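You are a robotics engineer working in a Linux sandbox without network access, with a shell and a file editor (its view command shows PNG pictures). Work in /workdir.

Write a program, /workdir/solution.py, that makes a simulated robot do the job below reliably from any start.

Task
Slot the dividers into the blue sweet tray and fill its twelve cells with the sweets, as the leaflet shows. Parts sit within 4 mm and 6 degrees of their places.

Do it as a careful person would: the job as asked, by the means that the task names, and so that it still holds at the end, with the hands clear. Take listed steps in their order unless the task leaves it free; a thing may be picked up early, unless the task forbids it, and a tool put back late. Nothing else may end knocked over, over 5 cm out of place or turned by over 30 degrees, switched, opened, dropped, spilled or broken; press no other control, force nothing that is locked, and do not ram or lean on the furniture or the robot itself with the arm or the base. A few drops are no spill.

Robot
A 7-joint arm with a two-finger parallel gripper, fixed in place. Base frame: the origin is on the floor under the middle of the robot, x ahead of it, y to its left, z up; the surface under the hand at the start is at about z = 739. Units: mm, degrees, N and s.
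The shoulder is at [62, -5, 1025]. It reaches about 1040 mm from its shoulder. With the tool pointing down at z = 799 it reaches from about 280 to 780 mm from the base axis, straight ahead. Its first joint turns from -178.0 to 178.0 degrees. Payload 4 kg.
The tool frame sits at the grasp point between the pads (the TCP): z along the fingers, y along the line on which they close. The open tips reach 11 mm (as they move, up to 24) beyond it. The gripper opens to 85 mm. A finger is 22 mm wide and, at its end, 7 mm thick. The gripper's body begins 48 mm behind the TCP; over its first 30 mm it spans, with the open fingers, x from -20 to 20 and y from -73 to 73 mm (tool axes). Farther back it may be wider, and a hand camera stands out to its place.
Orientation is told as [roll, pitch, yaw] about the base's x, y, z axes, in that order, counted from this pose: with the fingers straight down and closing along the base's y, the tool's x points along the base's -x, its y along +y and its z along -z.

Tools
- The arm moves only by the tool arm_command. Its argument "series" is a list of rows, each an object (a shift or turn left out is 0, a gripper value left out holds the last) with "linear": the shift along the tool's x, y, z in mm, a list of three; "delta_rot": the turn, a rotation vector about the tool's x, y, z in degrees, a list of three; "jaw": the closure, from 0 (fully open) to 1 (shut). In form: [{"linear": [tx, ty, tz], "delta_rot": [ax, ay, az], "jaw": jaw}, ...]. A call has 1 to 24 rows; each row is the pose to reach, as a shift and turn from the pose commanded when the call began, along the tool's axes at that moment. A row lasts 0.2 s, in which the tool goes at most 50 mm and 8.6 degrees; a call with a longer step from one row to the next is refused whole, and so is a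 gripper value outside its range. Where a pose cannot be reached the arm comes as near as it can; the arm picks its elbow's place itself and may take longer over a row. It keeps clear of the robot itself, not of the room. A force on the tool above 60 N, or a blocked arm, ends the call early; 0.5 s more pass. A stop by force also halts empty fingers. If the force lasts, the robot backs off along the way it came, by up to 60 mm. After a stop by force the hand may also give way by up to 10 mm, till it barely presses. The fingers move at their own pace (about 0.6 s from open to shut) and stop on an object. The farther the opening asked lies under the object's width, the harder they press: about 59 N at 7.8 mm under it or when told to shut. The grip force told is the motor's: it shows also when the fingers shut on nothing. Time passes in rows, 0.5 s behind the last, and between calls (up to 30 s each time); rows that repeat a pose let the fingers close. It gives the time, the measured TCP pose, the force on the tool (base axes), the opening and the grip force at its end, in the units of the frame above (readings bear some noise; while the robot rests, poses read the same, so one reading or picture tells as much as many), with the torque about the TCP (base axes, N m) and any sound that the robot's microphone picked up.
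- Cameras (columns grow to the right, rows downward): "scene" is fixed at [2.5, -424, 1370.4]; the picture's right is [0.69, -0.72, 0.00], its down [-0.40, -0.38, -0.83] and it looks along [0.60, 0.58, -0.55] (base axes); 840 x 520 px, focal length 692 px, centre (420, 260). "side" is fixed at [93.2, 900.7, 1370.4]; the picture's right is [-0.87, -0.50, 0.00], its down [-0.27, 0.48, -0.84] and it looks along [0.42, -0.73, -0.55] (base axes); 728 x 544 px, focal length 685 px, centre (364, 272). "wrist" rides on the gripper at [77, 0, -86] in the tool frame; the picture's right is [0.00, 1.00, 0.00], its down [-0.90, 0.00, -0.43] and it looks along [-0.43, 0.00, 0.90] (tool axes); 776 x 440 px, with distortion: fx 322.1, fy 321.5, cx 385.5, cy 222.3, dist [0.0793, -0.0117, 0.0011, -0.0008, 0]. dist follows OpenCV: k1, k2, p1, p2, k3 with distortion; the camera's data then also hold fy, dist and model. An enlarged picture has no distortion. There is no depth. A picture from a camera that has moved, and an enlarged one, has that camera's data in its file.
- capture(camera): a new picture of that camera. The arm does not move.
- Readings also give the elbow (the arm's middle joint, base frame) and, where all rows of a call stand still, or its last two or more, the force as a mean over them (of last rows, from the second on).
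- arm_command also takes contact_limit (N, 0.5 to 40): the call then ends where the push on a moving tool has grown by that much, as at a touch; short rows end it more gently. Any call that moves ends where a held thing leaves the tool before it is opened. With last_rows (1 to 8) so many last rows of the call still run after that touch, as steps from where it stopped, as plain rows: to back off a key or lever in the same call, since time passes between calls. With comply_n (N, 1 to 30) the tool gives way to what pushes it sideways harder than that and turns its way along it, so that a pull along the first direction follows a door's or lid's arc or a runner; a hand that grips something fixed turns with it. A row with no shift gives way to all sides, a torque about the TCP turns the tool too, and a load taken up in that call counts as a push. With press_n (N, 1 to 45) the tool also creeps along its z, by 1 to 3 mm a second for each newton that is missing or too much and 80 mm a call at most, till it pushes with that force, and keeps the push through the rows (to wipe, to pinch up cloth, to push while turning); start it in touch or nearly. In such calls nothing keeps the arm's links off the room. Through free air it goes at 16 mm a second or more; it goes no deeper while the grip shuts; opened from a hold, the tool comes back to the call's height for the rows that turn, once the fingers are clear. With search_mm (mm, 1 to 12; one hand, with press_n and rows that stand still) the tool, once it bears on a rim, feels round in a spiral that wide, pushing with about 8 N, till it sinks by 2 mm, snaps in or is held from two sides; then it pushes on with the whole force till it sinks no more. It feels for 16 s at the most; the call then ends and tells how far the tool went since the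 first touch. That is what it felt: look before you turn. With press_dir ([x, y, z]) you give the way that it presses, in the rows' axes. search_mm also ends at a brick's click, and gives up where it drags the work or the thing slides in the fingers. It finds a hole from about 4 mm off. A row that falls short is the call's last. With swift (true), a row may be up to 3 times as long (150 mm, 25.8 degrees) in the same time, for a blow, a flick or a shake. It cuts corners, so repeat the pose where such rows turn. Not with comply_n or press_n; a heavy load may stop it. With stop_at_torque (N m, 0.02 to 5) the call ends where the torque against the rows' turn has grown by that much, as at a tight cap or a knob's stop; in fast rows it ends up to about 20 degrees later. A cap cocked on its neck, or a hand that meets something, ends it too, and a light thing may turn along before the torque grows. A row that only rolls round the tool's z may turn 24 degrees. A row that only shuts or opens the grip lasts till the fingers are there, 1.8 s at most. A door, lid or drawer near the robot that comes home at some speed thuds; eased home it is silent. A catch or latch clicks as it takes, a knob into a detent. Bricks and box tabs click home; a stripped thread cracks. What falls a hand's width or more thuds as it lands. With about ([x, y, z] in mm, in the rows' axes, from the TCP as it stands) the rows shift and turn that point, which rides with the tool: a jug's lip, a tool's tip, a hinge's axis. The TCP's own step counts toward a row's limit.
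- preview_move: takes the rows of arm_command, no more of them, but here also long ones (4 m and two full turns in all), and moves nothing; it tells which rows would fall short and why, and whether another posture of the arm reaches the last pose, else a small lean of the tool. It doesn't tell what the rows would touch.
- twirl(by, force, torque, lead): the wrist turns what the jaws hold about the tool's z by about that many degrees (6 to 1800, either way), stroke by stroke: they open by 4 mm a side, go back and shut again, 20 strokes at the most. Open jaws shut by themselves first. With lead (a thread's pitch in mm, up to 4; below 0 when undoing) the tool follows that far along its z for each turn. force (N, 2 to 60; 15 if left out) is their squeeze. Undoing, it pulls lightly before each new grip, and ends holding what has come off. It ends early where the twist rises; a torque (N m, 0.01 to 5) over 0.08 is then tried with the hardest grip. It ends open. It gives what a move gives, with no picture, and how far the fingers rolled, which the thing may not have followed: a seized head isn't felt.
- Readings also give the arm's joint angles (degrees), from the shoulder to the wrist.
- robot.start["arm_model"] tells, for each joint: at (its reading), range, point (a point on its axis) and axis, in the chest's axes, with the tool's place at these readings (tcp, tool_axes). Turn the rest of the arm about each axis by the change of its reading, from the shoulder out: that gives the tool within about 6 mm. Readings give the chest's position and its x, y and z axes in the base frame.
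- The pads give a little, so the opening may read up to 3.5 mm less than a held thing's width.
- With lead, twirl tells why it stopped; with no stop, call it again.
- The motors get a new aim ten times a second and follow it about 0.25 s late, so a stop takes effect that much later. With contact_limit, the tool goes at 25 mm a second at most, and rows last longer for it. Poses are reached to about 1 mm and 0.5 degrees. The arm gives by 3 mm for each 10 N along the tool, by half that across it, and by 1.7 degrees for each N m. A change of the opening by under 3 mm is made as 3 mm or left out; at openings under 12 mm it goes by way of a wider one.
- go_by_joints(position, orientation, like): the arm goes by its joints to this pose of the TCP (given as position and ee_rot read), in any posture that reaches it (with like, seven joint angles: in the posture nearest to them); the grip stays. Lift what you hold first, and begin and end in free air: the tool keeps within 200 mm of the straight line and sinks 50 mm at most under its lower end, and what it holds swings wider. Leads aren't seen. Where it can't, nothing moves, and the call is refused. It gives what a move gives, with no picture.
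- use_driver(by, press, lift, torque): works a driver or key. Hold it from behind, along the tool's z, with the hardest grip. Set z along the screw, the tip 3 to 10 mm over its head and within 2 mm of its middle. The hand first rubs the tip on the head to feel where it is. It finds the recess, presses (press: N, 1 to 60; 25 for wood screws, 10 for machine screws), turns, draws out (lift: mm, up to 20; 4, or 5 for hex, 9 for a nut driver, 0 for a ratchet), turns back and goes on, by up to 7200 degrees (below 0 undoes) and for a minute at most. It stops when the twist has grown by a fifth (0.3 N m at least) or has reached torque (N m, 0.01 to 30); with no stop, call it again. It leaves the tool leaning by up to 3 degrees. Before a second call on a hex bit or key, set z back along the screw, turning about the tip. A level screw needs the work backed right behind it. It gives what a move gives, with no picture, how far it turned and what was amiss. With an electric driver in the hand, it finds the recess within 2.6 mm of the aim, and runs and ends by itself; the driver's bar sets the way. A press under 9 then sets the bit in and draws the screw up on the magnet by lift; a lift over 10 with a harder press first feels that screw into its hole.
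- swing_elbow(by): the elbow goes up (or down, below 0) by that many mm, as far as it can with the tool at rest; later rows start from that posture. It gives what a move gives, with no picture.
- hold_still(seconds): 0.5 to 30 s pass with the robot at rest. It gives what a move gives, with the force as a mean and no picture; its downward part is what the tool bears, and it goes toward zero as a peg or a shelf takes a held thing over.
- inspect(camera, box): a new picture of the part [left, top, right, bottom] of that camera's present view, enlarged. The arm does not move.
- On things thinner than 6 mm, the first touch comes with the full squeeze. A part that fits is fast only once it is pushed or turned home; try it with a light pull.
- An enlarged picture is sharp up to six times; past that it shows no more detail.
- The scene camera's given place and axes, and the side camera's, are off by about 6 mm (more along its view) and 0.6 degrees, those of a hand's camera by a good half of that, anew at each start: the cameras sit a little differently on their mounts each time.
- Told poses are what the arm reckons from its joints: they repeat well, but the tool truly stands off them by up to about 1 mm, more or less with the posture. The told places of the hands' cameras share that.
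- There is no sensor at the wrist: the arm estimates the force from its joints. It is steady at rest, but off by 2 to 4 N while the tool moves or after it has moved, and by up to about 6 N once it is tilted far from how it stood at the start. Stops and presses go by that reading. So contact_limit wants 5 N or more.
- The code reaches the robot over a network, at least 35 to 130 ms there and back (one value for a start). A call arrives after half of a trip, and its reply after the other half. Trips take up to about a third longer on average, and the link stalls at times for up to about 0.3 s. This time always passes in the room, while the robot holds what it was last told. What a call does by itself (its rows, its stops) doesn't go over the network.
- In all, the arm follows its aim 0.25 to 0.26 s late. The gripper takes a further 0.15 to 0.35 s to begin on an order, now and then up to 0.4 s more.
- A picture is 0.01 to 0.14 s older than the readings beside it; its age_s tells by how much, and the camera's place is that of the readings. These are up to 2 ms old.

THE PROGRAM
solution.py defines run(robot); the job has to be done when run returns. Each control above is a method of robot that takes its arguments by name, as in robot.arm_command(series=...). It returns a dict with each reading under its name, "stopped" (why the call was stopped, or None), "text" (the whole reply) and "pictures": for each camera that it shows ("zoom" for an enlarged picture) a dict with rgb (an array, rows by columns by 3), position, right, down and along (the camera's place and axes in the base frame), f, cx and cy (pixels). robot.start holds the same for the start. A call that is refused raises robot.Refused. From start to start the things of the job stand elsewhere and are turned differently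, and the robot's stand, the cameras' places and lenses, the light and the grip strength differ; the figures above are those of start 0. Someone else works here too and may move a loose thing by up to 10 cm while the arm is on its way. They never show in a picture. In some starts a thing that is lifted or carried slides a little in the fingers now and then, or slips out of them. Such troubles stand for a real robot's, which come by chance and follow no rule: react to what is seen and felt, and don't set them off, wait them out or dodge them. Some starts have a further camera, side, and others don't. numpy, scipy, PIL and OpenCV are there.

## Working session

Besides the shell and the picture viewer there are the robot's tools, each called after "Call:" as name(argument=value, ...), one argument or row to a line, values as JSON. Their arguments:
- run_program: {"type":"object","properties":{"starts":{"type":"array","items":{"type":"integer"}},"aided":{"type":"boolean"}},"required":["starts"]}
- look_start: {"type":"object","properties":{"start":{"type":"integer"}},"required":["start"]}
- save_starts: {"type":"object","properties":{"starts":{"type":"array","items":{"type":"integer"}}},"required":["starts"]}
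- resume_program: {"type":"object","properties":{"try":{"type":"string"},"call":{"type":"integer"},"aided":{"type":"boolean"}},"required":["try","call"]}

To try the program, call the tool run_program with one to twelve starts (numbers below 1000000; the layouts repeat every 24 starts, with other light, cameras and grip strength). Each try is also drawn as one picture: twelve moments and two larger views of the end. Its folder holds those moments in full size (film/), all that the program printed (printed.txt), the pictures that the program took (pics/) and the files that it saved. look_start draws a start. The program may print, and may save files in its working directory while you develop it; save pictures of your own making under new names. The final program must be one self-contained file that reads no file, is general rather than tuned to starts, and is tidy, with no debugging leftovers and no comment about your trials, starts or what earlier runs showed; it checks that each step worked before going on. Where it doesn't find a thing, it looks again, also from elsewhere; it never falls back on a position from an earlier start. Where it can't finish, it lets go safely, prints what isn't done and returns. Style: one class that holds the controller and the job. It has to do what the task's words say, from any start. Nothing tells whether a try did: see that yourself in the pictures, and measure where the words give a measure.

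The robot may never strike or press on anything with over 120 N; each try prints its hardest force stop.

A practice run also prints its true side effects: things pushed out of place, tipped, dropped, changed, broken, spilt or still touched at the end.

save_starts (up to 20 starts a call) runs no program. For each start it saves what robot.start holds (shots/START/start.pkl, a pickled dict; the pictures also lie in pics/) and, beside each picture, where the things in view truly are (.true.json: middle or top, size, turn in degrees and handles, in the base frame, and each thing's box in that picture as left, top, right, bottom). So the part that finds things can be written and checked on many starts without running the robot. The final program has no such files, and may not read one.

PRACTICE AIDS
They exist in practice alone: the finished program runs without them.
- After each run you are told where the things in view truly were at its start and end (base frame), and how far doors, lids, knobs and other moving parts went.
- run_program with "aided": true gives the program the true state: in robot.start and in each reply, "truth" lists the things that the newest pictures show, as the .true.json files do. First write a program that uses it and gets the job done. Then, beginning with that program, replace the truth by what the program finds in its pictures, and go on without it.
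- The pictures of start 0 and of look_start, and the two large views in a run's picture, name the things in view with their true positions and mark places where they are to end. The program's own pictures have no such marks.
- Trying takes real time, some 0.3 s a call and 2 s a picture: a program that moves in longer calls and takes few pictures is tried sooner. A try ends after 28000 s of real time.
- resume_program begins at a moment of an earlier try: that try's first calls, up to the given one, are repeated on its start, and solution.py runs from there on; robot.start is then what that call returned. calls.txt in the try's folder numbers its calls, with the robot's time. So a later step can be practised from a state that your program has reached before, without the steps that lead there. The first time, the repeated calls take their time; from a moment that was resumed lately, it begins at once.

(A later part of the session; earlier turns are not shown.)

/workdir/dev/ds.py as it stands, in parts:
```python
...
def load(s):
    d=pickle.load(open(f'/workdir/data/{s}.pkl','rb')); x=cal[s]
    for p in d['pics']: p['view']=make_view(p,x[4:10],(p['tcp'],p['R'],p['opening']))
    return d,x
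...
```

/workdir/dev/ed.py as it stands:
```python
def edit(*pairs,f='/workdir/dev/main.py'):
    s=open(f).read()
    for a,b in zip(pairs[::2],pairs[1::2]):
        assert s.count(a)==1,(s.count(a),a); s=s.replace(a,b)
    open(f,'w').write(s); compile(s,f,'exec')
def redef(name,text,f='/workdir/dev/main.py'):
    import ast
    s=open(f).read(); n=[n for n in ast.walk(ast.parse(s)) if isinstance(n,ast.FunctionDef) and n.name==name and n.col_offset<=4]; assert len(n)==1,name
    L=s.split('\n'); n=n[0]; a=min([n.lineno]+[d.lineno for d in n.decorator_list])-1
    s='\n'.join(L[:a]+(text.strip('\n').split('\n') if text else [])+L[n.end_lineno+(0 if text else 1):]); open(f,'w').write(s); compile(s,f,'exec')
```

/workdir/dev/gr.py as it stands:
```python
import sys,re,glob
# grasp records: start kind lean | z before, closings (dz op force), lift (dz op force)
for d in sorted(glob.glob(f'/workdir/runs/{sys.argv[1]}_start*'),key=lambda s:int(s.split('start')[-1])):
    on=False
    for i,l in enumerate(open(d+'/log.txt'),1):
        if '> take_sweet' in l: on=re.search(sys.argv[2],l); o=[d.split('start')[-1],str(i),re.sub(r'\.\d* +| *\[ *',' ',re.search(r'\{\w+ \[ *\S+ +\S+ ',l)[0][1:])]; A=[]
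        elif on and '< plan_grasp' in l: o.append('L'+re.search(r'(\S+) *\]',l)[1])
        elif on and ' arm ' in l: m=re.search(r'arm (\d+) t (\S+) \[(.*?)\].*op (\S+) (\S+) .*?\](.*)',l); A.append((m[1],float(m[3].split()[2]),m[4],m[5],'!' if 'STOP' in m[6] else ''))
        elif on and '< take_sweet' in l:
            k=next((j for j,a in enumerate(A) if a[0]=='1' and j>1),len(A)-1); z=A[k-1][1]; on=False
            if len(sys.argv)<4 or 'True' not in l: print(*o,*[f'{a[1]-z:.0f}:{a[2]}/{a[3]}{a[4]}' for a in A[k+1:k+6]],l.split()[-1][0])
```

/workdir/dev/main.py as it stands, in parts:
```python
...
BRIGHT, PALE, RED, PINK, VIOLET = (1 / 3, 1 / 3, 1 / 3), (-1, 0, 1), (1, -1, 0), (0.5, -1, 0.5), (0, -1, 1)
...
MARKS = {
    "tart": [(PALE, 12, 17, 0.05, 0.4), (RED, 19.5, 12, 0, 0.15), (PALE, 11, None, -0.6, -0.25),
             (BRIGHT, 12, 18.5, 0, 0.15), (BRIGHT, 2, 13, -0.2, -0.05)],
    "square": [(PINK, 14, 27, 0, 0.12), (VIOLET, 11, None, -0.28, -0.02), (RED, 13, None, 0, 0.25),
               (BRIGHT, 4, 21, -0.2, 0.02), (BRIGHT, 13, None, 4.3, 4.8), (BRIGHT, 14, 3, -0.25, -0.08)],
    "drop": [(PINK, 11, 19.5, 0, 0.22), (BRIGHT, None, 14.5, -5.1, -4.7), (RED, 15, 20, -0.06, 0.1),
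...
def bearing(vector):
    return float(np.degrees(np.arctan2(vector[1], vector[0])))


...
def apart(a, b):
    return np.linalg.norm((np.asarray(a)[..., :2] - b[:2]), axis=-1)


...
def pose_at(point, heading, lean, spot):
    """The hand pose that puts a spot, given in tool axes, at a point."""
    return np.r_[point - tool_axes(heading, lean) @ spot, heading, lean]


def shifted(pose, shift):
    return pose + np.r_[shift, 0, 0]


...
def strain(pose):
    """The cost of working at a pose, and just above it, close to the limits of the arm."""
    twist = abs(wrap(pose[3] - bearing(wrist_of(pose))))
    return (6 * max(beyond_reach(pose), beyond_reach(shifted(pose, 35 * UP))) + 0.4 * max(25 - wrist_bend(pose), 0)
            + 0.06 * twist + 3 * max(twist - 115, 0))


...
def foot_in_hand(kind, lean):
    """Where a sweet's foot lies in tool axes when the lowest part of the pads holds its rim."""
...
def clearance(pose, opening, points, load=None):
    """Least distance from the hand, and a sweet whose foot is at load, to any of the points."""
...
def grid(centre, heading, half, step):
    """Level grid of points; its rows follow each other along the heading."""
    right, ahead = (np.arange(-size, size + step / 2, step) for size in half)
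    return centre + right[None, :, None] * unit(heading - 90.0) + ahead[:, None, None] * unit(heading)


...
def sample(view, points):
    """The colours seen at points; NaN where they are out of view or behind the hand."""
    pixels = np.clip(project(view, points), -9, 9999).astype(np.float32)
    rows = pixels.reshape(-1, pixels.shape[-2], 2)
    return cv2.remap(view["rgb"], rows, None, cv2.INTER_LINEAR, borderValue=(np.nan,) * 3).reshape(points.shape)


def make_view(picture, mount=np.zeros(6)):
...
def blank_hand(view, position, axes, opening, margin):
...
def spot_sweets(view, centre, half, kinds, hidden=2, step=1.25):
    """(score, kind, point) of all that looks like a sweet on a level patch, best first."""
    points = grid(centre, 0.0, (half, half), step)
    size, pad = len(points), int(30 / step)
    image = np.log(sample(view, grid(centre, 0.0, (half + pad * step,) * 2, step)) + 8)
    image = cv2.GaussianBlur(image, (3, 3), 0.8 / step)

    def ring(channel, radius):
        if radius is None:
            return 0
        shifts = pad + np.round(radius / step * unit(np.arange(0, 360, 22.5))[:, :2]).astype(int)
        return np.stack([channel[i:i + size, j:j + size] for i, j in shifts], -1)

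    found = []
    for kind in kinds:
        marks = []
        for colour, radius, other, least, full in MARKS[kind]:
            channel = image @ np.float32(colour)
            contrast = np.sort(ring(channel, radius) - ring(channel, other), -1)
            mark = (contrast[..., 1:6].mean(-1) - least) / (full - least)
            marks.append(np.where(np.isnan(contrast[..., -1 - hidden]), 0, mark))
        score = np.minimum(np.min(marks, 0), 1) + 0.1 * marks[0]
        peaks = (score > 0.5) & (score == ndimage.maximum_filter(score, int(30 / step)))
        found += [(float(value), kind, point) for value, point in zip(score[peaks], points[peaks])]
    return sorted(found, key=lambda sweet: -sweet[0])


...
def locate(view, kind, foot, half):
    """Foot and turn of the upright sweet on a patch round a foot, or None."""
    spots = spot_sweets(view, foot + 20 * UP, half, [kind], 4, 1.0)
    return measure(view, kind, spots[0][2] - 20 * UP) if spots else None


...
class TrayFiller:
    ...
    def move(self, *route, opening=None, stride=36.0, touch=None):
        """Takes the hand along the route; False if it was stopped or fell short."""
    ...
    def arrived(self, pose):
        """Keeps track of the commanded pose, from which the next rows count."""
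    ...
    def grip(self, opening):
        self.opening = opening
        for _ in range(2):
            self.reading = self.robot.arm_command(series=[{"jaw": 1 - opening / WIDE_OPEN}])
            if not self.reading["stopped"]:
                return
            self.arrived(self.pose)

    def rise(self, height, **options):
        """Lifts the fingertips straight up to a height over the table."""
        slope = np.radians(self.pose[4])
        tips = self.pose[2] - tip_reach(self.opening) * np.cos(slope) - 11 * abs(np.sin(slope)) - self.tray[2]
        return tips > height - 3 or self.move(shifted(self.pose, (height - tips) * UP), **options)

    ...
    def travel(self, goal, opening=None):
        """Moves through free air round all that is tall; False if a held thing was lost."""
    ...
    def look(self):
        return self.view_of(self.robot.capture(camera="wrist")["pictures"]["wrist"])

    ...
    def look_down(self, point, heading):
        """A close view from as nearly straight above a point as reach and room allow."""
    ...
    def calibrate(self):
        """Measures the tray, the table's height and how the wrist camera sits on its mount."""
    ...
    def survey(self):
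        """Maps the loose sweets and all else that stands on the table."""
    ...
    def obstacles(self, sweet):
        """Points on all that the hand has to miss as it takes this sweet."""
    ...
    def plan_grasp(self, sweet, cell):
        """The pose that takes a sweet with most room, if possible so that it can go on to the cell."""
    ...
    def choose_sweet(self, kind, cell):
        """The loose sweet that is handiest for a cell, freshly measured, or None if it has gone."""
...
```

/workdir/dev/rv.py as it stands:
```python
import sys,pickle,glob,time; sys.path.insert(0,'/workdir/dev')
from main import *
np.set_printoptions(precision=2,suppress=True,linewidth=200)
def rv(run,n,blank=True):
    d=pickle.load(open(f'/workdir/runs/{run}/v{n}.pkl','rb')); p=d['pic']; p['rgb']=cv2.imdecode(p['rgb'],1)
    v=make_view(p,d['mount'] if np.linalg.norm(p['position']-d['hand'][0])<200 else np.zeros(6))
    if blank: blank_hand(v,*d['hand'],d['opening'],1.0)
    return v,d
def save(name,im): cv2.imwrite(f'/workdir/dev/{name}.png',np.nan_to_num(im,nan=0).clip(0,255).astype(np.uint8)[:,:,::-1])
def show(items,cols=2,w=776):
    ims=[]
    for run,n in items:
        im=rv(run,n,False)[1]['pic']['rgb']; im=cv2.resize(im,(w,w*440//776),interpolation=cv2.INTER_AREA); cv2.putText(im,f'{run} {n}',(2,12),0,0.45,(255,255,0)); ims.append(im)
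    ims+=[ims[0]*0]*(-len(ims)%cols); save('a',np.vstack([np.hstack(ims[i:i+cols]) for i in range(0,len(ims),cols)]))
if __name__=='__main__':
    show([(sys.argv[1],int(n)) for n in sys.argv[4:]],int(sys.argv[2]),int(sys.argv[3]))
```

```bash
cd /workdir/dev; cat > t_mk3.py <<'E'
from rv import *
import main,re,os,json
from multiprocessing import Pool
KIND={'coconut tart':'tart','coconut drop':'drop','pink coconut square':'square','tamarind ball':'ball'}
def items():
    o=[('s',int(s)) for s in os.listdir('/workdir/shots')]
    for d in sorted(glob.glob('/workdir/runs/019_start*')+glob.glob('/workdir/runs/021_start*')):
        m=re.search(r'\n> survey(.*?)\n< survey',open(d+'/log.txt').read(),re.S)
        if m: o+=[(d.split('/')[-1],int(n)) for n in re.findall(r'#(\d+) capture',m[1])[1::3]]
    return o
def get(it):
    if it[0]=='s':
        s=pickle.load(open(f'/workdir/shots/{it[1]}/start.pkl','rb')); T=json.load(open(f'/workdir/shots/{it[1]}/pics/000_wrist.true.json'))['things']
        v=make_view(s['pictures']['wrist']); blank_hand(v,np.array(s['position']),Rotation.from_euler('xyz',s['ee_rot'],degrees=True).as_matrix()*[-1,1,-1],s['opening'],3)
    else: v,d=rv(*it); T=d['truth']
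    T=[x for x in T if x['name'] in KIND]
    return v,T
def one(it):
    v,T=get(it)
    if not T: return []
    z=T[0]['foot_top_z'][0]+20; F=spot_sweets(v,np.r_[v['eye'][:2],z],220,MARKS); o=[]
    crop=lambda p:np.nan_to_num(sample(v,grid(p,0.,(40,40),1.0))).astype(np.uint8)
    for x in T:
        p=np.r_[x['centre'][:2],z]; k=KIND[x['name']]
        if apart(p,v['eye'])<170 and not np.isnan(sample(v,grid(p,0.,(34,34),2.0))).any():
            o.append((k,True,max([s for s,kk,q in F if kk==k and apart(p,q)<13],default=0),it,crop(p)))
    for s,k,q in F:
        if not any(KIND[x['name']]==k and apart(x['centre'],q)<26 for x in T): o.append((k,False,s,it,crop(q)))
    return o
if __name__=='__main__':
    cv2.setNumThreads(1)
    R=sum(Pool(os.cpu_count()).map(one,items()),[]); pickle.dump(R,open('/workdir/data/marks3.pkl','wb')); rows=[]
    for k in MARKS:
        P=sorted([r for r in R if r[0]==k and r[1]],key=lambda r:r[2]); N=sorted([r for r in R if r[0]==k and not r[1] and (k in('square','ball') or r[2]<0.95)],key=lambda r:-r[2])
        print(k,len(P),np.round([r[2] for r in P[:14]],2),'\n   false',len(N),np.round([r[2] for r in N[:14]],2))
        for S in P,N: rows.append(np.hstack(([r[4] for r in S[:14]]+[np.zeros((81,81,3))]*14)[:14]))
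    save('a',np.vstack(rows))
E
python - <<'E'
from ed import *
edit('''[(PINK, 14, 27, 0, 0.12), (VIOLET, 11, None, -0.28, -0.02), (RED, 13, None, 0, 0.25),
               (BRIGHT, 4, 21, -0.2, 0.02), (BRIGHT, 13, None, 4.3, 4.8), (BRIGHT, 14, 3, -0.25, -0.08)]''','''[(VIOLET, 14, 27, 0, 0.12), (VIOLET, 11, None, -0.28, -0.06), (PINK, 13, None, -0.02, 0.04), (RED, 13, None, 0, 0.12),
               (BRIGHT, 4, 21, -0.2, 0.02), (BRIGHT, 13, None, 4.3, 4.8), (BRIGHT, 14, 3, -0.25, -0.1)]''','(score > 0.5)','(score > 0.2)')
E
time python t_mk3.py
```

```text
tart 83 [0.77 0.85 0.91 0.91 0.91 0.95 0.95 0.97 0.99 0.99 1.   1.01 1.01 1.03] 
   false 6 [0.89 0.85 0.76 0.38 0.3  0.23]
square 96 [1.11 1.15 1.16 1.17 1.17 1.18 1.19 1.2  1.2  1.2  1.21 1.22 1.22 1.22] 
   false 346 [1.18 1.03 0.97 0.95 0.93 0.9  0.85 0.83 0.82 0.81 0.77 0.73 0.72 0.69]
drop 28 [0.95 0.96 0.99 1.05 1.07 1.08 1.1  1.11 1.12 1.12 1.13 1.13 1.14 1.15] 
   false 46 [0.94 0.93 0.92 0.91 0.91 0.89 0.88 0.88 0.86 0.85 0.85 0.84 0.79 0.78]
ball 62 [0.91 1.02 1.12 1.14 1.15 1.15 1.17 1.18 1.19 1.19 1.19 1.19 1.19 1.19] 
   false 2 [0.21 0.2 ]
real	0m34.005s
user	1m0.299s
sys	0m5.316s
```

View /workdir/dev/a.png

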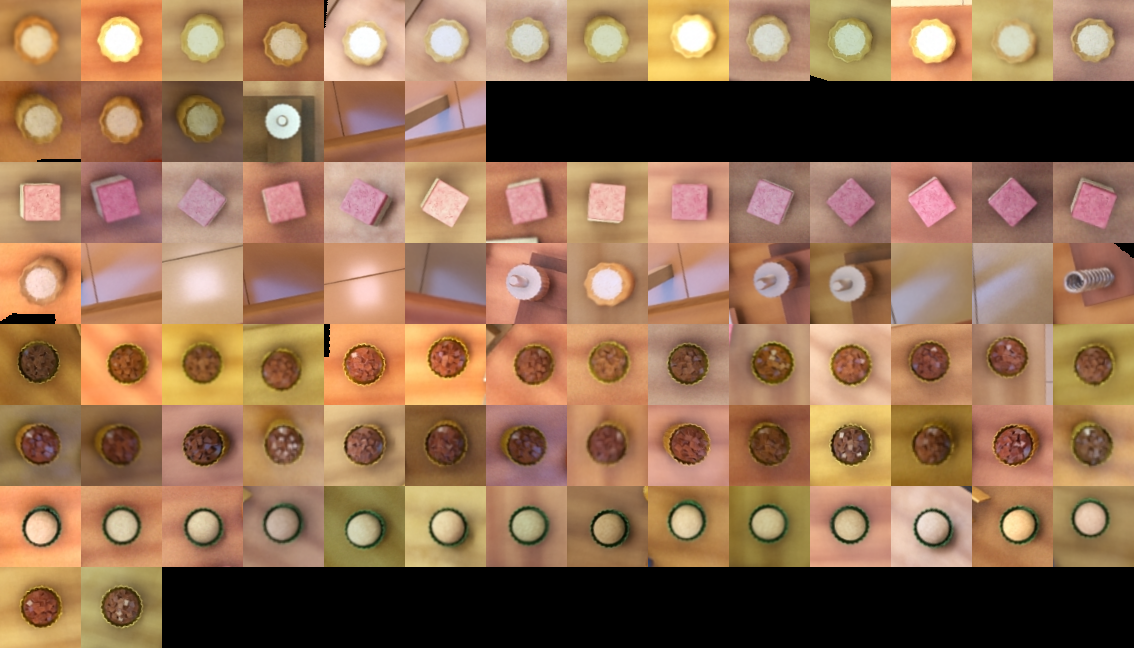

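```bash
cd /workdir; cat > solution.py <<'E'
import sys; sys.path.insert(0,'/workdir/dev')
def body(j):
    import numpy as np
    from dbg import say, shifted, UP, apart
    j.calibrate(); out=open('exp.txt','w')
    T=[t for t in j.robot.start['truth'] if 'tart' in t['name']]
    for t,scheme in zip(T,([44.3,41],[44.3,39],[39])):
        s={'kind':'tart','foot':np.r_[t['centre'][:2],j.tray[2]],'turn':0.}; j.sweets=[s]
        j.choose_sweet('tart',(-1.5,-1)); pose=j.plan_grasp(s,(-1.5,-1)); j.travel(shifted(pose,30*UP),54); j.move(pose,stride=5); j.look()
        print(scheme,file=out)
        for k in range(3):
            for w in scheme[:-1]: j.grip(w)
            w=scheme[-1]; j.opening=w; t0=j.reading['time_s']
            r=j.reading=j.robot.arm_command(series=[{'jaw':1-w/85,'linear':[0.3*(-1)**k,0,0]}]); o=['!'*bool(r['stopped'])]
            for i in range(7):
                o.append(f"{r['time_s']-t0:.1f}:"*(i%6==0)+f"{r['opening']}/{r['grasp_force']}"); r=j.robot.capture(camera='wrist')
            j.reading=r; j.grip(54); print(' ',*o,file=out,flush=True)
        j.rise(60)
def run(robot):
    import dbg; dbg.go(robot,body,False)
E
```

```text
(no output)
```

Call:
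run_program(
  starts=[11,13,14],
  aided=true,
)

```text
start 11: the program ran to its end; ended at 40 s after 22 calls; force stops 0; side effects: sweet0 is still touched; picture: runs/027_start11/film.png
truly, at the start (base frame, mm): blue sweet tray middle [495.0, 429.0, 761.0], turned -50.0 degrees; long divider middle [373.0, 302.0, 765.0], turned -49.0 degrees; long divider middle [394.0, 321.0, 765.0], turned -49.0 degrees; short divider middle [307.0, 245.0, 765.0], turned -49.0 degrees; short divider middle [329.0, 264.0, 765.0], turned -49.0 degrees; short divider middle [351.0, 283.0, 765.0], turned -49.0 degrees; coconut tart middle [368.0, 554.0, 757.0], turned -177.0 degrees; coconut drop middle [172.0, 535.0, 760.0], turned 151.0 degrees; pink coconut square middle [351.0, 707.0, 760.0], turned 51.0 degrees; coconut tart middle [422.0, 647.0, 757.0], turned 22.0 degrees; pink coconut square middle [252.0, 549.0, 760.0], turned -56.0 degrees; tamarind ball middle [269.0, 459.0, 761.0], turned 93.0 degrees; tamarind ball middle [540.0, 47.0, 761.0], turned 167.0 degrees; pink coconut square middle [439.0, 142.0, 760.0], turned -124.0 degrees; coconut tart middle [648.0, 201.0, 757.0], turned -142.0 degrees; pink coconut square middle [609.0, 281.0, 760.0], turned 52.0 degrees
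truly, at the end (base frame, mm): blue sweet tray middle [495.0, 429.0, 761.0], turned -50.0 degrees; long divider middle [373.0, 302.0, 765.0], turned -49.0 degrees; long divider middle [394.0, 321.0, 765.0], turned -49.0 degrees; short divider middle [307.0, 245.0, 765.0], turned -49.0 degrees; short divider middle [329.0, 264.0, 765.0], turned -49.0 degrees; short divider middle [351.0, 283.0, 765.0], turned -49.0 degrees; coconut tart middle [367.0, 554.0, 757.0], turned -177.0 degrees; coconut drop middle [172.0, 535.0, 760.0], turned 151.0 degrees; pink coconut square middle [351.0, 707.0, 760.0], turned 51.0 degrees; coconut tart middle [422.0, 647.0, 757.0], turned 22.0 degrees; pink coconut square middle [252.0, 549.0, 760.0], turned -56.0 degrees; tamarind ball middle [269.0, 459.0, 761.0], turned 93.0 degrees; tamarind ball middle [540.0, 47.0, 761.0], turned 167.0 degrees; pink coconut square middle [439.0, 142.0, 760.0], turned -124.0 degrees; coconut tart middle [648.0, 201.0, 757.0], turned -142.0 degrees; pink coconut square middle [609.0, 281.0, 760.0], turned 52.0 degrees
 "solution.py", line 16, in body
    o.append(f"{r['time_s']-t0:.1f}:"*(i%6==0)+f"{r['opening']}/{r['grasp_force']}"); r=j.robot.capture(camera='wrist')
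                ~^^^^^^^^^^
KeyError: 'time_s'

real 25 cpu 1

start 13: the program ran to its end; ended at 40 s after 24 calls; force stops 0; side effects: sweet0 is still touched; picture: runs/027_start13/film.png
truly, at the start (base frame, mm): blue sweet tray middle [753.0, 132.0, 753.0], turned -101.0 degrees; long divider middle [574.0, 164.0, 757.0], turned -89.0 degrees; long divider middle [603.0, 165.0, 757.0], turned -89.0 degrees; short divider middle [487.0, 163.0, 757.0], turned -89.0 degrees; short divider middle [516.0, 163.0, 757.0], turned -89.0 degrees; short divider middle [545.0, 164.0, 757.0], turned -89.0 degrees; coconut tart middle [523.0, 375.0, 749.0], turned -5.0 degrees; coconut drop middle [786.0, 426.0, 752.0], turned -180.0 degrees; pink coconut square middle [623.0, 351.0, 752.0], turned -161.0 degrees; coconut tart middle [848.0, 338.0, 749.0], turned 18.0 degrees; pink coconut square middle [514.0, 460.0, 752.0], turned 87.0 degrees; tamarind ball middle [699.0, 412.0, 753.0], turned -62.0 degrees; tamarind ball middle [721.0, -172.0, 753.0], turned -92.0 degrees; pink coconut square middle [523.0, -172.0, 752.0], turned -68.0 degrees; coconut tart middle [478.0, 23.0, 749.0], turned -58.0 degrees; pink coconut square middle [799.0, -92.0, 752.0], turned -155.0 degrees
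truly, at the end (base frame, mm): blue sweet tray middle [753.0, 132.0, 753.0], turned -101.0 degrees; long divider middle [574.0, 164.0, 757.0], turned -89.0 degrees; long divider middle [603.0, 165.0, 757.0], turned -89.0 degrees; short divider middle [487.0, 163.0, 757.0], turned -89.0 degrees; short divider middle [516.0, 163.0, 757.0], turned -89.0 degrees; short divider middle [545.0, 164.0, 757.0], turned -89.0 degrees; coconut tart middle [523.0, 375.0, 749.0], turned -4.0 degrees; coconut drop middle [786.0, 426.0, 752.0], turned -180.0 degrees; pink coconut square middle [623.0, 351.0, 752.0], turned -161.0 degrees; coconut tart middle [848.0, 338.0, 749.0], turned 18.0 degrees; pink coconut square middle [514.0, 460.0, 752.0], turned 87.0 degrees; tamarind ball middle [699.0, 412.0, 753.0], turned -62.0 degrees; tamarind ball middle [721.0, -172.0, 753.0], turned -92.0 degrees; pink coconut square middle [523.0, -172.0, 752.0], turned -68.0 degrees; coconut tart middle [478.0, 23.0, 749.0], turned -58.0 degrees; pink coconut square middle [799.0, -92.0, 752.0], turned -155.0 degrees
 "solution.py", line 16, in body
    o.append(f"{r['time_s']-t0:.1f}:"*(i%6==0)+f"{r['opening']}/{r['grasp_force']}"); r=j.robot.capture(camera='wrist')
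                ~^^^^^^^^^^
KeyError: 'time_s'

real 26 cpu 1

start 14: the program ran to its end; ended at 39 s after 21 calls; force stops 0; side effects: sweet0 is still touched; picture: runs/027_start14/film.png
truly, at the start (base frame, mm): blue sweet tray middle [626.0, 393.0, 745.0], turned -74.0 degrees; long divider middle [435.0, 387.0, 749.0], turned -73.0 degrees; long divider middle [463.0, 395.0, 749.0], turned -73.0 degrees; short divider middle [352.0, 362.0, 749.0], turned -73.0 degrees; short divider middle [380.0, 370.0, 749.0], turned -73.0 degrees; short divider middle [408.0, 378.0, 749.0], turned -73.0 degrees; coconut tart middle [424.0, 635.0, 741.0], turned 43.0 degrees; coconut drop middle [354.0, 606.0, 744.0], turned -91.0 degrees; pink coconut square middle [411.0, 548.0, 744.0], turned 11.0 degrees; coconut tart middle [622.0, 678.0, 741.0], turned 86.0 degrees; pink coconut square middle [553.0, 577.0, 744.0], turned 48.0 degrees; tamarind ball middle [631.0, 761.0, 745.0], turned 102.0 degrees; tamarind ball middle [524.0, 213.0, 745.0], turned 29.0 degrees; pink coconut square middle [518.0, 118.0, 744.0], turned 170.0 degrees; coconut tart middle [431.0, 160.0, 741.0], turned -20.0 degrees; pink coconut square middle [544.0, 44.0, 744.0], turned 152.0 degrees
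truly, at the end (base frame, mm): blue sweet tray middle [626.0, 393.0, 745.0], turned -74.0 degrees; long divider middle [435.0, 387.0, 749.0], turned -73.0 degrees; long divider middle [463.0, 395.0, 749.0], turned -73.0 degrees; short divider middle [352.0, 362.0, 749.0], turned -73.0 degrees; short divider middle [380.0, 370.0, 749.0], turned -73.0 degrees; short divider middle [408.0, 378.0, 749.0], turned -73.0 degrees; coconut tart middle [424.0, 635.0, 741.0], turned 43.0 degrees; coconut drop middle [354.0, 606.0, 744.0], turned -91.0 degrees; pink coconut square middle [411.0, 548.0, 744.0], turned 11.0 degrees; coconut tart middle [622.0, 678.0, 741.0], turned 86.0 degrees; pink coconut square middle [553.0, 577.0, 744.0], turned 48.0 degrees; tamarind ball middle [631.0, 761.0, 745.0], turned 102.0 degrees; tamarind ball middle [524.0, 213.0, 745.0], turned 29.0 degrees; pink coconut square middle [518.0, 118.0, 744.0], turned 170.0 degrees; coconut tart middle [431.0, 160.0, 741.0], turned -20.0 degrees; pink coconut square middle [544.0, 44.0, 744.0], turned 152.0 degrees
 "solution.py", line 16, in body
    o.append(f"{r['time_s']-t0:.1f}:"*(i%6==0)+f"{r['opening']}/{r['grasp_force']}"); r=j.robot.capture(camera='wrist')
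                ~^^^^^^^^^^
KeyError: 'time_s'

real 24 cpu 1
```

```bash
cd /workdir; cat runs/022_start*/exp.txt
```

```text
cat: 'runs/022_start*/exp.txt': No such file or directory
```

```bash
cd /workdir; sed -i "s/elif on and ' arm ' in l:/elif on and re.search(r'#\\\\d+ arm ',l):/" dev/gr.py; python dev/gr.py 021 'tart' | grep "^1[378] \|^2" | sed 's/  */ /g; s/ -\?0:/ /g' | paste -d'|' - -; cd dev; python - <<'E'
from rv import *
for run,ns in (('021_start17',(310,)),('019_start3',(400,401,402,403,404,405))):
  for n in ns:
    try: v,d=rv(run,n)
    except Exception: continue
    print([ (t['centre'],t['size']) for t in d['truth'] if 'tart' in t['name']]); break
E
```

```text
13 244 tart 848 339 L30. 1:44.4/0.1 1:40.0/1.4 43:39.6/1.2 T|13 290 tart 622 -54 L10. 44.4/0 39.6/4.3 8:41.6/2.2! 42:40.7/0 F
13 341 tart 571 -38 L5. 44.4/0 39.2/3.3 8:40.7/0.2! 42:41.2/0 F|13 392 tart 478 23 L5. 44.0/0.1 41.6/0.6 42:41.6/0.9 T
13 438 tart 523 376 L10. 44.4/0.1 41.6/7 22:40.5/0! 42:40.7/0.2 F|13 490 tart 571 -38 L5. 44.4/0 1:39.6/4.7 13:41.2/0! 42:41.2/0 F
13 571 tart 571 -38 L10. 44.0/0.1 41.6/0.4 42:41.6/0.8 T|13 615 tart 523 375 L10. 44.4/0 40.0/1.8 43:39.6/1.6 T
17 241 tart 507 703 L25. 44.4/0 2:32.8/6.1 7:41.2/0! 42:41.2/0.1 F|17 293 tart 695 129 L15. 44.4/0 2:33.6/8.3 11:40.8/0! F
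17 341 tart 318 654 L15. 44.8/0 41.2/0.9 42:41.2/0.2 T|17 387 tart 695 129 L10. 44.8/0.1 41.2/0.6 42:41.2/0.3 T
17 430 tart 507 703 L25. 44.0/0.1 40.8/0.1 43:40.8/0 F|17 479 tart 473 78 L5. 44.0/0 41.2/1 42:41.2/0.4 T
17 525 tart 508 703 L25. 44.0/0 41.2/0 42:41.2/0 F|17 573 tart 508 703 L25. 44.0/0.1 41.2/0.1 42:41.2/0.1 F
17 620 tart 507 703 L25. 44.0/0.1 41.2/0.1 42:41.2/0.1 F|17 667 tart 508 703 L25. 44.0/0 41.2/0 42:41.2/0 F
17 716 tart 507 703 L25. 1:44.0/0.1 1:41.2/0 43:41.2/0 F|17 763 tart 508 703 L25. 44.0/0.1 41.2/0.2 43:41.2/0.1 F
17 811 tart 508 703 L25. 44.0/0 41.2/0 42:41.2/0.1 F|17 858 tart 507 703 L25. 44.0/0.1 41.2/0 42:41.2/0 F
18 238 tart 687 342 L15. 44.4/0.1 44.9/1.7 7:40.8/0! 42:40.8/0 F|18 290 tart 597 300 L15. 44.4/0 41.5/0.8 42:41.5/0.9 T
18 336 tart 565 -79 L10. 44.4/0 41.5/1.1 41:41.5/0.8 T|18 383 tart 688 342 L10. 44.4/0.1 41.3/0.7 42:41.3/0.3 T
18 429 tart 489 -33 L5. 44.4/0 45.1/0.5 7:40.8/0.3! 43:40.8/0.2 T|21 246 tart 773 389 L20. 44.4/0 40.8/2.2 43:40.8/2.5 T
21 292 tart 664 -9 L10. 44.4/0 39.6/0.1 6:42.0/0.7! 42:42.4/1.1 T|21 340 tart 380 411 L10. 43.9/0 41.5/1.4 43:41.5/2.1 T
21 387 tart 331 -130 L-5. 44.4/0 40.4/3 43:40.4/2.4 T|22 239 tart 399 514 L10. 44.4/0.1 42.5/2.6 43:42.5/2.7 T
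22 285 tart 771 158 L10. 44.4/0 40.8/6 43:40.8/6 T|22 328 tart 261 290 L0. 44.4/0 40.3/7.7 42:42.0/0.4! F
22 375 tart 293 274 L0. 43.9/0.1 42.0/2.3 42:42.0/2 T|22 421 tart 655 10 L10. 44.4/0 1:40.3/5.2 42:40.3/4.9 T
[([650.0, 492.0, 764.0], [44.0, 44.0, 22.0]), ([508.0, 704.0, 760.0], [44.0, 44.0, 22.0]), ([532.0, 465.0, 764.0], [44.0, 44.0, 22.0])]
[([805.0, 135.0, 764.0], [44.0, 44.0, 22.0]), ([685.0, 162.0, 764.0], [44.0, 44.0, 22.0]), ([529.0, -110.0, 760.0], [44.0, 44.0, 22.0])]
```

```bash
cd /workdir; cat > solution.py <<'E'
import sys; sys.path.insert(0,'/workdir/dev')
def body(j):
    import numpy as np
    from dbg import say, shifted, UP, apart, pose_at, foot_in_hand, bearing, SHOULDER, strain, clearance
    j.calibrate(); j.survey(); out=open('exp.txt','w'); n=int(j.tray[0]); R=j.robot
    def cmd(rows):
        j.reading=r=R.arm_command(series=rows)
        if r['stopped']: j.arrived(j.pose)
    J=lambda w,**k:{'jaw':1-w/85,**k}
    for s in [s for s in j.sweets if s['kind']=='tart']:
        from main import locate
        for turn in (-72,-36,0,36,72):
            f=locate(j.look_down(s['foot'],bearing(s['foot']-SHOULDER)),'tart',s['foot'],15)
            if not f: break
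            s['foot']=f[0]
            pose=min((pose_at(s['foot'],bearing(s['foot']-SHOULDER)+turn,l,foot_in_hand('tart',l)) for l in range(0,26,5)),key=lambda p:strain(p)+0.3*abs(p[4]-8))
            if strain(pose)>15 or clearance(pose,54,j.obstacles(s))<5: continue
            j.travel(shifted(pose,30*UP),54); j.move(pose,stride=5); n+=1; m=n%4; o=[]
            def rec(): r=j.reading; o.append(f"{r['opening']}/{r['grasp_force']}"+'!'*bool(r['stopped']))
            if m==0: j.grip(47); cmd([J(w) for w in np.arange(46.5,40.9,-0.5)])
            if m==1: j.grip(48.4); j.grip(45.2); cmd([J(42)])
            if m==2: j.grip(46.6); j.grip(43.4); cmd([J(40.2)])
            if m==3: j.grip(47.6); j.grip(44.3); cmd([J(41,linear=[0.2,0,-0.2]),J(41,linear=[0,0,-0.4]),J(41,linear=[0,0,-0.6])])
            rec(); cmd([{}]*2); rec(); cmd([{}]*10); rec()
            j.move(shifted(pose,7*UP),stride=10); rec()
            T=R.capture(camera='wrist')['truth']
            o+=[str(round(x['foot_top_z'][0]-j.tray[2])) for x in T if apart(x['centre'],s['foot'])<20]
            j.move(pose,stride=5); j.grip(54); print(m,*o,file=out,flush=True); j.rise(60)
def run(robot):
    import dbg; dbg.go(robot,body,False)
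E
```

```text
(no output)
```

Call:
run_program(
  starts=[1,4,11,13,14,17],
  aided=true,
)

```text
start 1: the program ran to its end; ended at 402 s after 260 calls; force stops 0; side effects: none; picture: runs/028_start1/film.png
truly, at the start (base frame, mm): blue sweet tray middle [708.0, 205.0, 751.0], turned -95.0 degrees; long divider middle [550.0, 218.0, 755.0], turned -100.0 degrees; long divider middle [579.0, 214.0, 755.0], turned -100.0 degrees; short divider middle [464.0, 233.0, 755.0], turned -100.0 degrees; short divider middle [493.0, 228.0, 755.0], turned -100.0 degrees; short divider middle [521.0, 223.0, 755.0], turned -100.0 degrees; coconut tart middle [488.0, 443.0, 747.0], turned -32.0 degrees; coconut drop middle [749.0, 393.0, 750.0], turned 152.0 degrees; pink coconut square middle [617.0, 393.0, 749.0], turned 111.0 degrees; coconut tart middle [787.0, 484.0, 747.0], turned -139.0 degrees; pink coconut square middle [542.0, 516.0, 749.0], turned -114.0 degrees; tamarind ball middle [619.0, 488.0, 751.0], turned -167.0 degrees; tamarind ball middle [612.0, 33.0, 751.0], turned 62.0 degrees; pink coconut square middle [699.0, 8.0, 749.0], turned -70.0 degrees; coconut tart middle [502.0, -56.0, 747.0], turned 1.0 degrees; pink coconut square middle [782.0, -67.0, 749.0], turned 144.0 degrees
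truly, at the end (base frame, mm): blue sweet tray middle [708.0, 205.0, 751.0], turned -95.0 degrees; long divider middle [550.0, 218.0, 755.0], turned -100.0 degrees; long divider middle [579.0, 214.0, 755.0], turned -100.0 degrees; short divider middle [464.0, 233.0, 755.0], turned -100.0 degrees; short divider middle [493.0, 228.0, 755.0], turned -100.0 degrees; short divider middle [521.0, 223.0, 755.0], turned -100.0 degrees; coconut tart middle [487.0, 443.0, 747.0], turned -33.0 degrees; coconut drop middle [749.0, 393.0, 750.0], turned 152.0 degrees; pink coconut square middle [617.0, 393.0, 749.0], turned 111.0 degrees; coconut tart middle [787.0, 484.0, 747.0], turned -139.0 degrees; pink coconut square middle [542.0, 516.0, 749.0], turned -114.0 degrees; tamarind ball middle [619.0, 488.0, 751.0], turned -167.0 degrees; tamarind ball middle [612.0, 33.0, 751.0], turned 62.0 degrees; pink coconut square middle [699.0, 8.0, 749.0], turned -70.0 degrees; coconut tart middle [502.0, -53.0, 747.0], turned 1.0 degrees; pink coconut square middle [782.0, -67.0, 749.0], turned 144.0 degrees
real 287 cpu 13

start 4: the program ran to its end; ended at 356 s after 244 calls; force stops 0; side effects: none; picture: runs/028_start4/film.png
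truly, at the start (base frame, mm): blue sweet tray middle [654.0, 291.0, 749.0], turned -62.0 degrees; long divider middle [500.0, 222.0, 753.0], turned -56.0 degrees; long divider middle [524.0, 238.0, 753.0], turned -56.0 degrees; short divider middle [427.0, 173.0, 753.0], turned -56.0 degrees; short divider middle [452.0, 190.0, 753.0], turned -56.0 degrees; short divider middle [476.0, 206.0, 753.0], turned -56.0 degrees; coconut tart middle [383.0, 497.0, 745.0], turned -155.0 degrees; coconut drop middle [559.0, 559.0, 748.0], turned 78.0 degrees; pink coconut square middle [579.0, 458.0, 748.0], turned -64.0 degrees; coconut tart middle [453.0, 539.0, 745.0], turned -12.0 degrees; pink coconut square middle [360.0, 366.0, 748.0], turned -93.0 degrees; tamarind ball middle [410.0, 422.0, 749.0], turned 114.0 degrees; tamarind ball middle [504.0, 64.0, 749.0], turned -79.0 degrees; pink coconut square middle [785.0, 113.0, 748.0], turned -154.0 degrees; coconut tart middle [861.0, 255.0, 745.0], turned 66.0 degrees; pink coconut square middle [669.0, 7.0, 748.0], turned 104.0 degrees
truly, at the end (base frame, mm): blue sweet tray middle [654.0, 291.0, 749.0], turned -62.0 degrees; long divider middle [500.0, 222.0, 753.0], turned -56.0 degrees; long divider middle [524.0, 238.0, 753.0], turned -56.0 degrees; short divider middle [427.0, 173.0, 753.0], turned -56.0 degrees; short divider middle [452.0, 190.0, 753.0], turned -56.0 degrees; short divider middle [476.0, 206.0, 753.0], turned -56.0 degrees; coconut tart middle [382.0, 496.0, 745.0], turned -155.0 degrees; coconut drop middle [559.0, 559.0, 748.0], turned 78.0 degrees; pink coconut square middle [579.0, 458.0, 748.0], turned -64.0 degrees; coconut tart middle [453.0, 539.0, 745.0], turned -12.0 degrees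; pink coconut square middle [360.0, 366.0, 748.0], turned -93.0 degrees; tamarind ball middle [410.0, 422.0, 749.0], turned 114.0 degrees; tamarind ball middle [504.0, 64.0, 749.0], turned -79.0 degrees; pink coconut square middle [785.0, 113.0, 748.0], turned -154.0 degrees; coconut tart middle [861.0, 255.0, 745.0], turned 66.0 degrees; pink coconut square middle [669.0, 7.0, 748.0], turned 104.0 degrees
real 258 cpu 13

start 11: the program ran to its end; ended at 488 s after 306 calls; force stops 0; side effects: none; picture: runs/028_start11/film.png
truly, at the start (base frame, mm): blue sweet tray middle [495.0, 429.0, 761.0], turned -50.0 degrees; long divider middle [373.0, 302.0, 765.0], turned -49.0 degrees; long divider middle [394.0, 321.0, 765.0], turned -49.0 degrees; short divider middle [307.0, 245.0, 765.0], turned -49.0 degrees; short divider middle [329.0, 264.0, 765.0], turned -49.0 degrees; short divider middle [351.0, 283.0, 765.0], turned -49.0 degrees; coconut tart middle [368.0, 554.0, 757.0], turned -177.0 degrees; coconut drop middle [172.0, 535.0, 760.0], turned 151.0 degrees; pink coconut square middle [351.0, 707.0, 760.0], turned 51.0 degrees; coconut tart middle [422.0, 647.0, 757.0], turned 22.0 degrees; pink coconut square middle [252.0, 549.0, 760.0], turned -56.0 degrees; tamarind ball middle [269.0, 459.0, 761.0], turned 93.0 degrees; tamarind ball middle [540.0, 47.0, 761.0], turned 167.0 degrees; pink coconut square middle [439.0, 142.0, 760.0], turned -124.0 degrees; coconut tart middle [648.0, 201.0, 757.0], turned -142.0 degrees; pink coconut square middle [609.0, 281.0, 760.0], turned 52.0 degrees
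truly, at the end (base frame, mm): blue sweet tray middle [495.0, 429.0, 761.0], turned -50.0 degrees; long divider middle [373.0, 302.0, 765.0], turned -49.0 degrees; long divider middle [394.0, 321.0, 765.0], turned -49.0 degrees; short divider middle [307.0, 245.0, 765.0], turned -49.0 degrees; short divider middle [329.0, 264.0, 765.0], turned -49.0 degrees; short divider middle [351.0, 283.0, 765.0], turned -49.0 degrees; coconut tart middle [368.0, 554.0, 757.0], turned -176.0 degrees; coconut drop middle [172.0, 535.0, 760.0], turned 151.0 degrees; pink coconut square middle [351.0, 707.0, 760.0], turned 51.0 degrees; coconut tart middle [423.0, 648.0, 757.0], turned 22.0 degrees; pink coconut square middle [252.0, 549.0, 760.0], turned -56.0 degrees; tamarind ball middle [269.0, 459.0, 761.0], turned 93.0 degrees; tamarind ball middle [540.0, 47.0, 761.0], turned 167.0 degrees; pink coconut square middle [439.0, 142.0, 760.0], turned -124.0 degrees; coconut tart middle [650.0, 201.0, 757.0], turned -142.0 degrees; pink coconut square middle [609.0, 281.0, 760.0], turned 52.0 degrees
real 343 cpu 14

start 13: the program ran to its end; ended at 392 s after 268 calls; force stops 0; side effects: none; picture: runs/028_start13/film.png
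truly, at the start (base frame, mm): blue sweet tray middle [753.0, 132.0, 753.0], turned -101.0 degrees; long divider middle [574.0, 164.0, 757.0], turned -89.0 degrees; long divider middle [603.0, 165.0, 757.0], turned -89.0 degrees; short divider middle [487.0, 163.0, 757.0], turned -89.0 degrees; short divider middle [516.0, 163.0, 757.0], turned -89.0 degrees; short divider middle [545.0, 164.0, 757.0], turned -89.0 degrees; coconut tart middle [523.0, 375.0, 749.0], turned -5.0 degrees; coconut drop middle [786.0, 426.0, 752.0], turned -180.0 degrees; pink coconut square middle [623.0, 351.0, 752.0], turned -161.0 degrees; coconut tart middle [848.0, 338.0, 749.0], turned 18.0 degrees; pink coconut square middle [514.0, 460.0, 752.0], turned 87.0 degrees; tamarind ball middle [699.0, 412.0, 753.0], turned -62.0 degrees; tamarind ball middle [721.0, -172.0, 753.0], turned -92.0 degrees; pink coconut square middle [523.0, -172.0, 752.0], turned -68.0 degrees; coconut tart middle [478.0, 23.0, 749.0], turned -58.0 degrees; pink coconut square middle [799.0, -92.0, 752.0], turned -155.0 degrees
truly, at the end (base frame, mm): blue sweet tray middle [753.0, 132.0, 753.0], turned -101.0 degrees; long divider middle [574.0, 164.0, 757.0], turned -89.0 degrees; long divider middle [603.0, 165.0, 757.0], turned -89.0 degrees; short divider middle [487.0, 163.0, 757.0], turned -89.0 degrees; short divider middle [516.0, 163.0, 757.0], turned -89.0 degrees; short divider middle [545.0, 164.0, 757.0], turned -89.0 degrees; coconut tart middle [524.0, 375.0, 749.0], turned -5.0 degrees; coconut drop middle [786.0, 426.0, 752.0], turned -180.0 degrees; pink coconut square middle [623.0, 351.0, 752.0], turned -161.0 degrees; coconut tart middle [848.0, 338.0, 749.0], turned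 18.0 degrees; pink coconut square middle [514.0, 460.0, 752.0], turned 87.0 degrees; tamarind ball middle [699.0, 412.0, 753.0], turned -62.0 degrees; tamarind ball middle [721.0, -172.0, 753.0], turned -92.0 degrees; pink coconut square middle [523.0, -172.0, 752.0], turned -68.0 degrees; coconut tart middle [477.0, 23.0, 749.0], turned -58.0 degrees; pink coconut square middle [799.0, -92.0, 752.0], turned -155.0 degrees
real 283 cpu 13

start 14: the program ran to its end; ended at 246 s after 161 calls; force stops 0; side effects: none; picture: runs/028_start14/film.png
truly, at the start (base frame, mm): blue sweet tray middle [626.0, 393.0, 745.0], turned -74.0 degrees; long divider middle [435.0, 387.0, 749.0], turned -73.0 degrees; long divider middle [463.0, 395.0, 749.0], turned -73.0 degrees; short divider middle [352.0, 362.0, 749.0], turned -73.0 degrees; short divider middle [380.0, 370.0, 749.0], turned -73.0 degrees; short divider middle [408.0, 378.0, 749.0], turned -73.0 degrees; coconut tart middle [424.0, 635.0, 741.0], turned 43.0 degrees; coconut drop middle [354.0, 606.0, 744.0], turned -91.0 degrees; pink coconut square middle [411.0, 548.0, 744.0], turned 11.0 degrees; coconut tart middle [622.0, 678.0, 741.0], turned 86.0 degrees; pink coconut square middle [553.0, 577.0, 744.0], turned 48.0 degrees; tamarind ball middle [631.0, 761.0, 745.0], turned 102.0 degrees; tamarind ball middle [524.0, 213.0, 745.0], turned 29.0 degrees; pink coconut square middle [518.0, 118.0, 744.0], turned 170.0 degrees; coconut tart middle [431.0, 160.0, 741.0], turned -20.0 degrees; pink coconut square middle [544.0, 44.0, 744.0], turned 152.0 degrees
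truly, at the end (base frame, mm): blue sweet tray middle [626.0, 393.0, 745.0], turned -74.0 degrees; long divider middle [435.0, 387.0, 749.0], turned -73.0 degrees; long divider middle [463.0, 395.0, 749.0], turned -73.0 degrees; short divider middle [352.0, 362.0, 749.0], turned -73.0 degrees; short divider middle [380.0, 370.0, 749.0], turned -73.0 degrees; short divider middle [408.0, 378.0, 749.0], turned -73.0 degrees; coconut tart middle [424.0, 636.0, 741.0], turned 43.0 degrees; coconut drop middle [354.0, 606.0, 744.0], turned -91.0 degrees; pink coconut square middle [411.0, 548.0, 744.0], turned 11.0 degrees; coconut tart middle [622.0, 678.0, 741.0], turned 86.0 degrees; pink coconut square middle [553.0, 577.0, 744.0], turned 48.0 degrees; tamarind ball middle [631.0, 761.0, 745.0], turned 102.0 degrees; tamarind ball middle [524.0, 213.0, 745.0], turned 29.0 degrees; pink coconut square middle [518.0, 118.0, 744.0], turned 170.0 degrees; coconut tart middle [431.0, 160.0, 741.0], turned -20.0 degrees; pink coconut square middle [544.0, 44.0, 744.0], turned 152.0 degrees
real 193 cpu 15

start 17: the program ran to its end; ended at 345 s after 235 calls; force stops 0; side effects: none; picture: runs/028_start17/film.png
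truly, at the start (base frame, mm): blue sweet tray middle [608.0, 387.0, 764.0], turned -78.0 degrees; long divider middle [447.0, 382.0, 768.0], turned -78.0 degrees; long divider middle [476.0, 389.0, 768.0], turned -78.0 degrees; short divider middle [362.0, 364.0, 768.0], turned -78.0 degrees; short divider middle [391.0, 370.0, 768.0], turned -78.0 degrees; short divider middle [419.0, 376.0, 768.0], turned -78.0 degrees; coconut tart middle [318.0, 655.0, 760.0], turned 152.0 degrees; coconut drop middle [513.0, 588.0, 763.0], turned -27.0 degrees; pink coconut square middle [346.0, 571.0, 763.0], turned 15.0 degrees; coconut tart middle [507.0, 704.0, 760.0], turned -105.0 degrees; pink coconut square middle [439.0, 590.0, 763.0], turned -152.0 degrees; tamarind ball middle [582.0, 628.0, 764.0], turned -82.0 degrees; tamarind ball middle [385.0, 203.0, 764.0], turned -135.0 degrees; pink coconut square middle [761.0, 232.0, 763.0], turned 63.0 degrees; coconut tart middle [474.0, 78.0, 760.0], turned 140.0 degrees; pink coconut square middle [453.0, 193.0, 763.0], turned 81.0 degrees
truly, at the end (base frame, mm): blue sweet tray middle [608.0, 387.0, 764.0], turned -78.0 degrees; long divider middle [447.0, 382.0, 768.0], turned -78.0 degrees; long divider middle [476.0, 389.0, 768.0], turned -78.0 degrees; short divider middle [362.0, 364.0, 768.0], turned -78.0 degrees; short divider middle [391.0, 370.0, 768.0], turned -78.0 degrees; short divider middle [419.0, 376.0, 768.0], turned -78.0 degrees; coconut tart middle [319.0, 655.0, 760.0], turned 152.0 degrees; coconut drop middle [513.0, 588.0, 763.0], turned -27.0 degrees; pink coconut square middle [346.0, 571.0, 763.0], turned 15.0 degrees; coconut tart middle [507.0, 704.0, 760.0], turned -105.0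 degrees; pink coconut square middle [439.0, 590.0, 763.0], turned -152.0 degrees; tamarind ball middle [582.0, 628.0, 764.0], turned -82.0 degrees; tamarind ball middle [385.0, 203.0, 764.0], turned -135.0 degrees; pink coconut square middle [761.0, 232.0, 763.0], turned 63.0 degrees; coconut tart middle [472.0, 79.0, 760.0], turned 140.0 degrees; pink coconut square middle [453.0, 193.0, 763.0], turned 81.0 degrees
real 248 cpu 14
```

```bash
cd /workdir; cat > dev/ex.py <<'E'
import glob,sys
for m in '012345':
    o=[]
    for d in sorted(glob.glob(f'/workdir/runs/{sys.argv[1]}_start*')):
        for l in open(d+'/exp.txt'):
            s=l.split()
            if s[0]!=m: continue
            w=[float(x.split('/')[0]) for x in s[1:5]]
            odd=max(w)-min(w)>0.9 or '!' in l or (len(s)>5 and int(s[5])<4)
            o.append(f'[{d.split("start")[-1]}: '+' '.join(s[1:])+']' if odd else s[3])
    if o: print(m,len(o),*o)
E
python dev/ex.py 028
```

```text
0 21 [1: 40.7/0.0! 40.7/0.0 41.2/0.3 41.2/0.2] 41.2/0.2 40.3/0.4 39.7/1.3 41.2/0.6 41.6/0.3 41.2/0.5 41.2/0.3 [11: 41.6/0.4! 41.6/0.4 41.6/0.6 41.6/0.7 8] 39.6/1.5 41.6/0.8 41.6/0.9 41.6/0.5 [14: 44.5/0.0 41.1/0.3! 41.1/0.1 41.1/0.4] [14: 41.1/0.3! 41.1/0.7 41.1/0.1 41.1/0.2 8] 41.2/0.5 [17: 41.2/0.1! 41.2/0.0 41.2/0.2 41.2/0.5] 41.2/0.3 [4: 41.2/0.0! 41.5/1.2 41.5/0.0 41.5/0.4] [4: 45.9/2.5 41.5/0.0! 41.5/0.3 41.5/0.2 8] 41.2/0.5
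1 22 42.0/0.3 42.4/0.0 [1: 42.4/0.1! 42.4/0.5 42.4/0.1 42.4/0.3 7] [1: 42.4/0.0! 42.4/0.0 42.4/0.2 42.4/0.7 7] 42.4/0.0 [11: 42.4/0.3 42.4/0.5 42.4/0.7 42.4/0.3 3] 42.4/0.3 42.0/0.1 42.4/0.2 [13: 40.0/2.5 42.4/1.9! 42.0/0.0 42.0/0.3] [13: 42.4/0.3 42.4/0.0 42.4/0.1 42.4/0.3 0] 42.4/0.1 42.4/0.9 42.5/1.0 42.5/0.1 42.4/0.9 42.4/0.3 42.4/0.6 42.4/0.1 42.5/0.5 42.5/0.0 42.5/0.1
2 21 [1: 50.0/0.7 40.7/2.2! 40.3/1.1 40.3/0.4] 40.3/0.1 39.7/0.4 39.7/0.6 40.4/0.5 40.4/0.1 40.4/0.5 40.4/0.5 40.4/0.9 40.7/1.5 40.7/1.5 40.7/1.2 40.5/1.0 [14: 40.5/0.4 40.5/0.5! 40.5/0.6 40.5/0.4] 40.4/0.4 40.4/1.1 40.8/1.5 40.3/0.2 40.3/0.3 40.3/0.1 40.3/0.2
3 20 39.7/0.8 39.3/0.7 41.6/0.3 [11: 41.2/0.0! 41.6/0.5 41.6/0.5 41.6/0.1] [11: 41.2/0.2! 41.2/0.3 41.2/0.1 41.2/0.5 7] [11: 41.2/0.3! 41.2/0.4 41.2/0.2 41.2/0.4 7] 41.6/1.1 39.6/0.8 [13: 42.4/3.1! 41.6/0.8 41.2/1.1 41.2/0.8 7] [13: 42.8/3.0! 41.2/0.3 41.2/0.5 41.2/0.2 7] 41.6/0.8 41.1/0.5 41.1/0.6 39.2/0.6 41.6/0.4 [17: 42.0/0.1! 42.0/0.1 42.0/0.1 42.0/0.0 1] [4: 41.5/0.1! 41.5/0.0 41.5/0.5 41.5/0.4] [4: 41.5/0.1! 41.5/0.5 41.5/0.3 41.5/0.7 7] [4: 41.2/0.1! 41.2/0.6 41.2/0.1 41.2/0.4 8] 41.2/1.0
```

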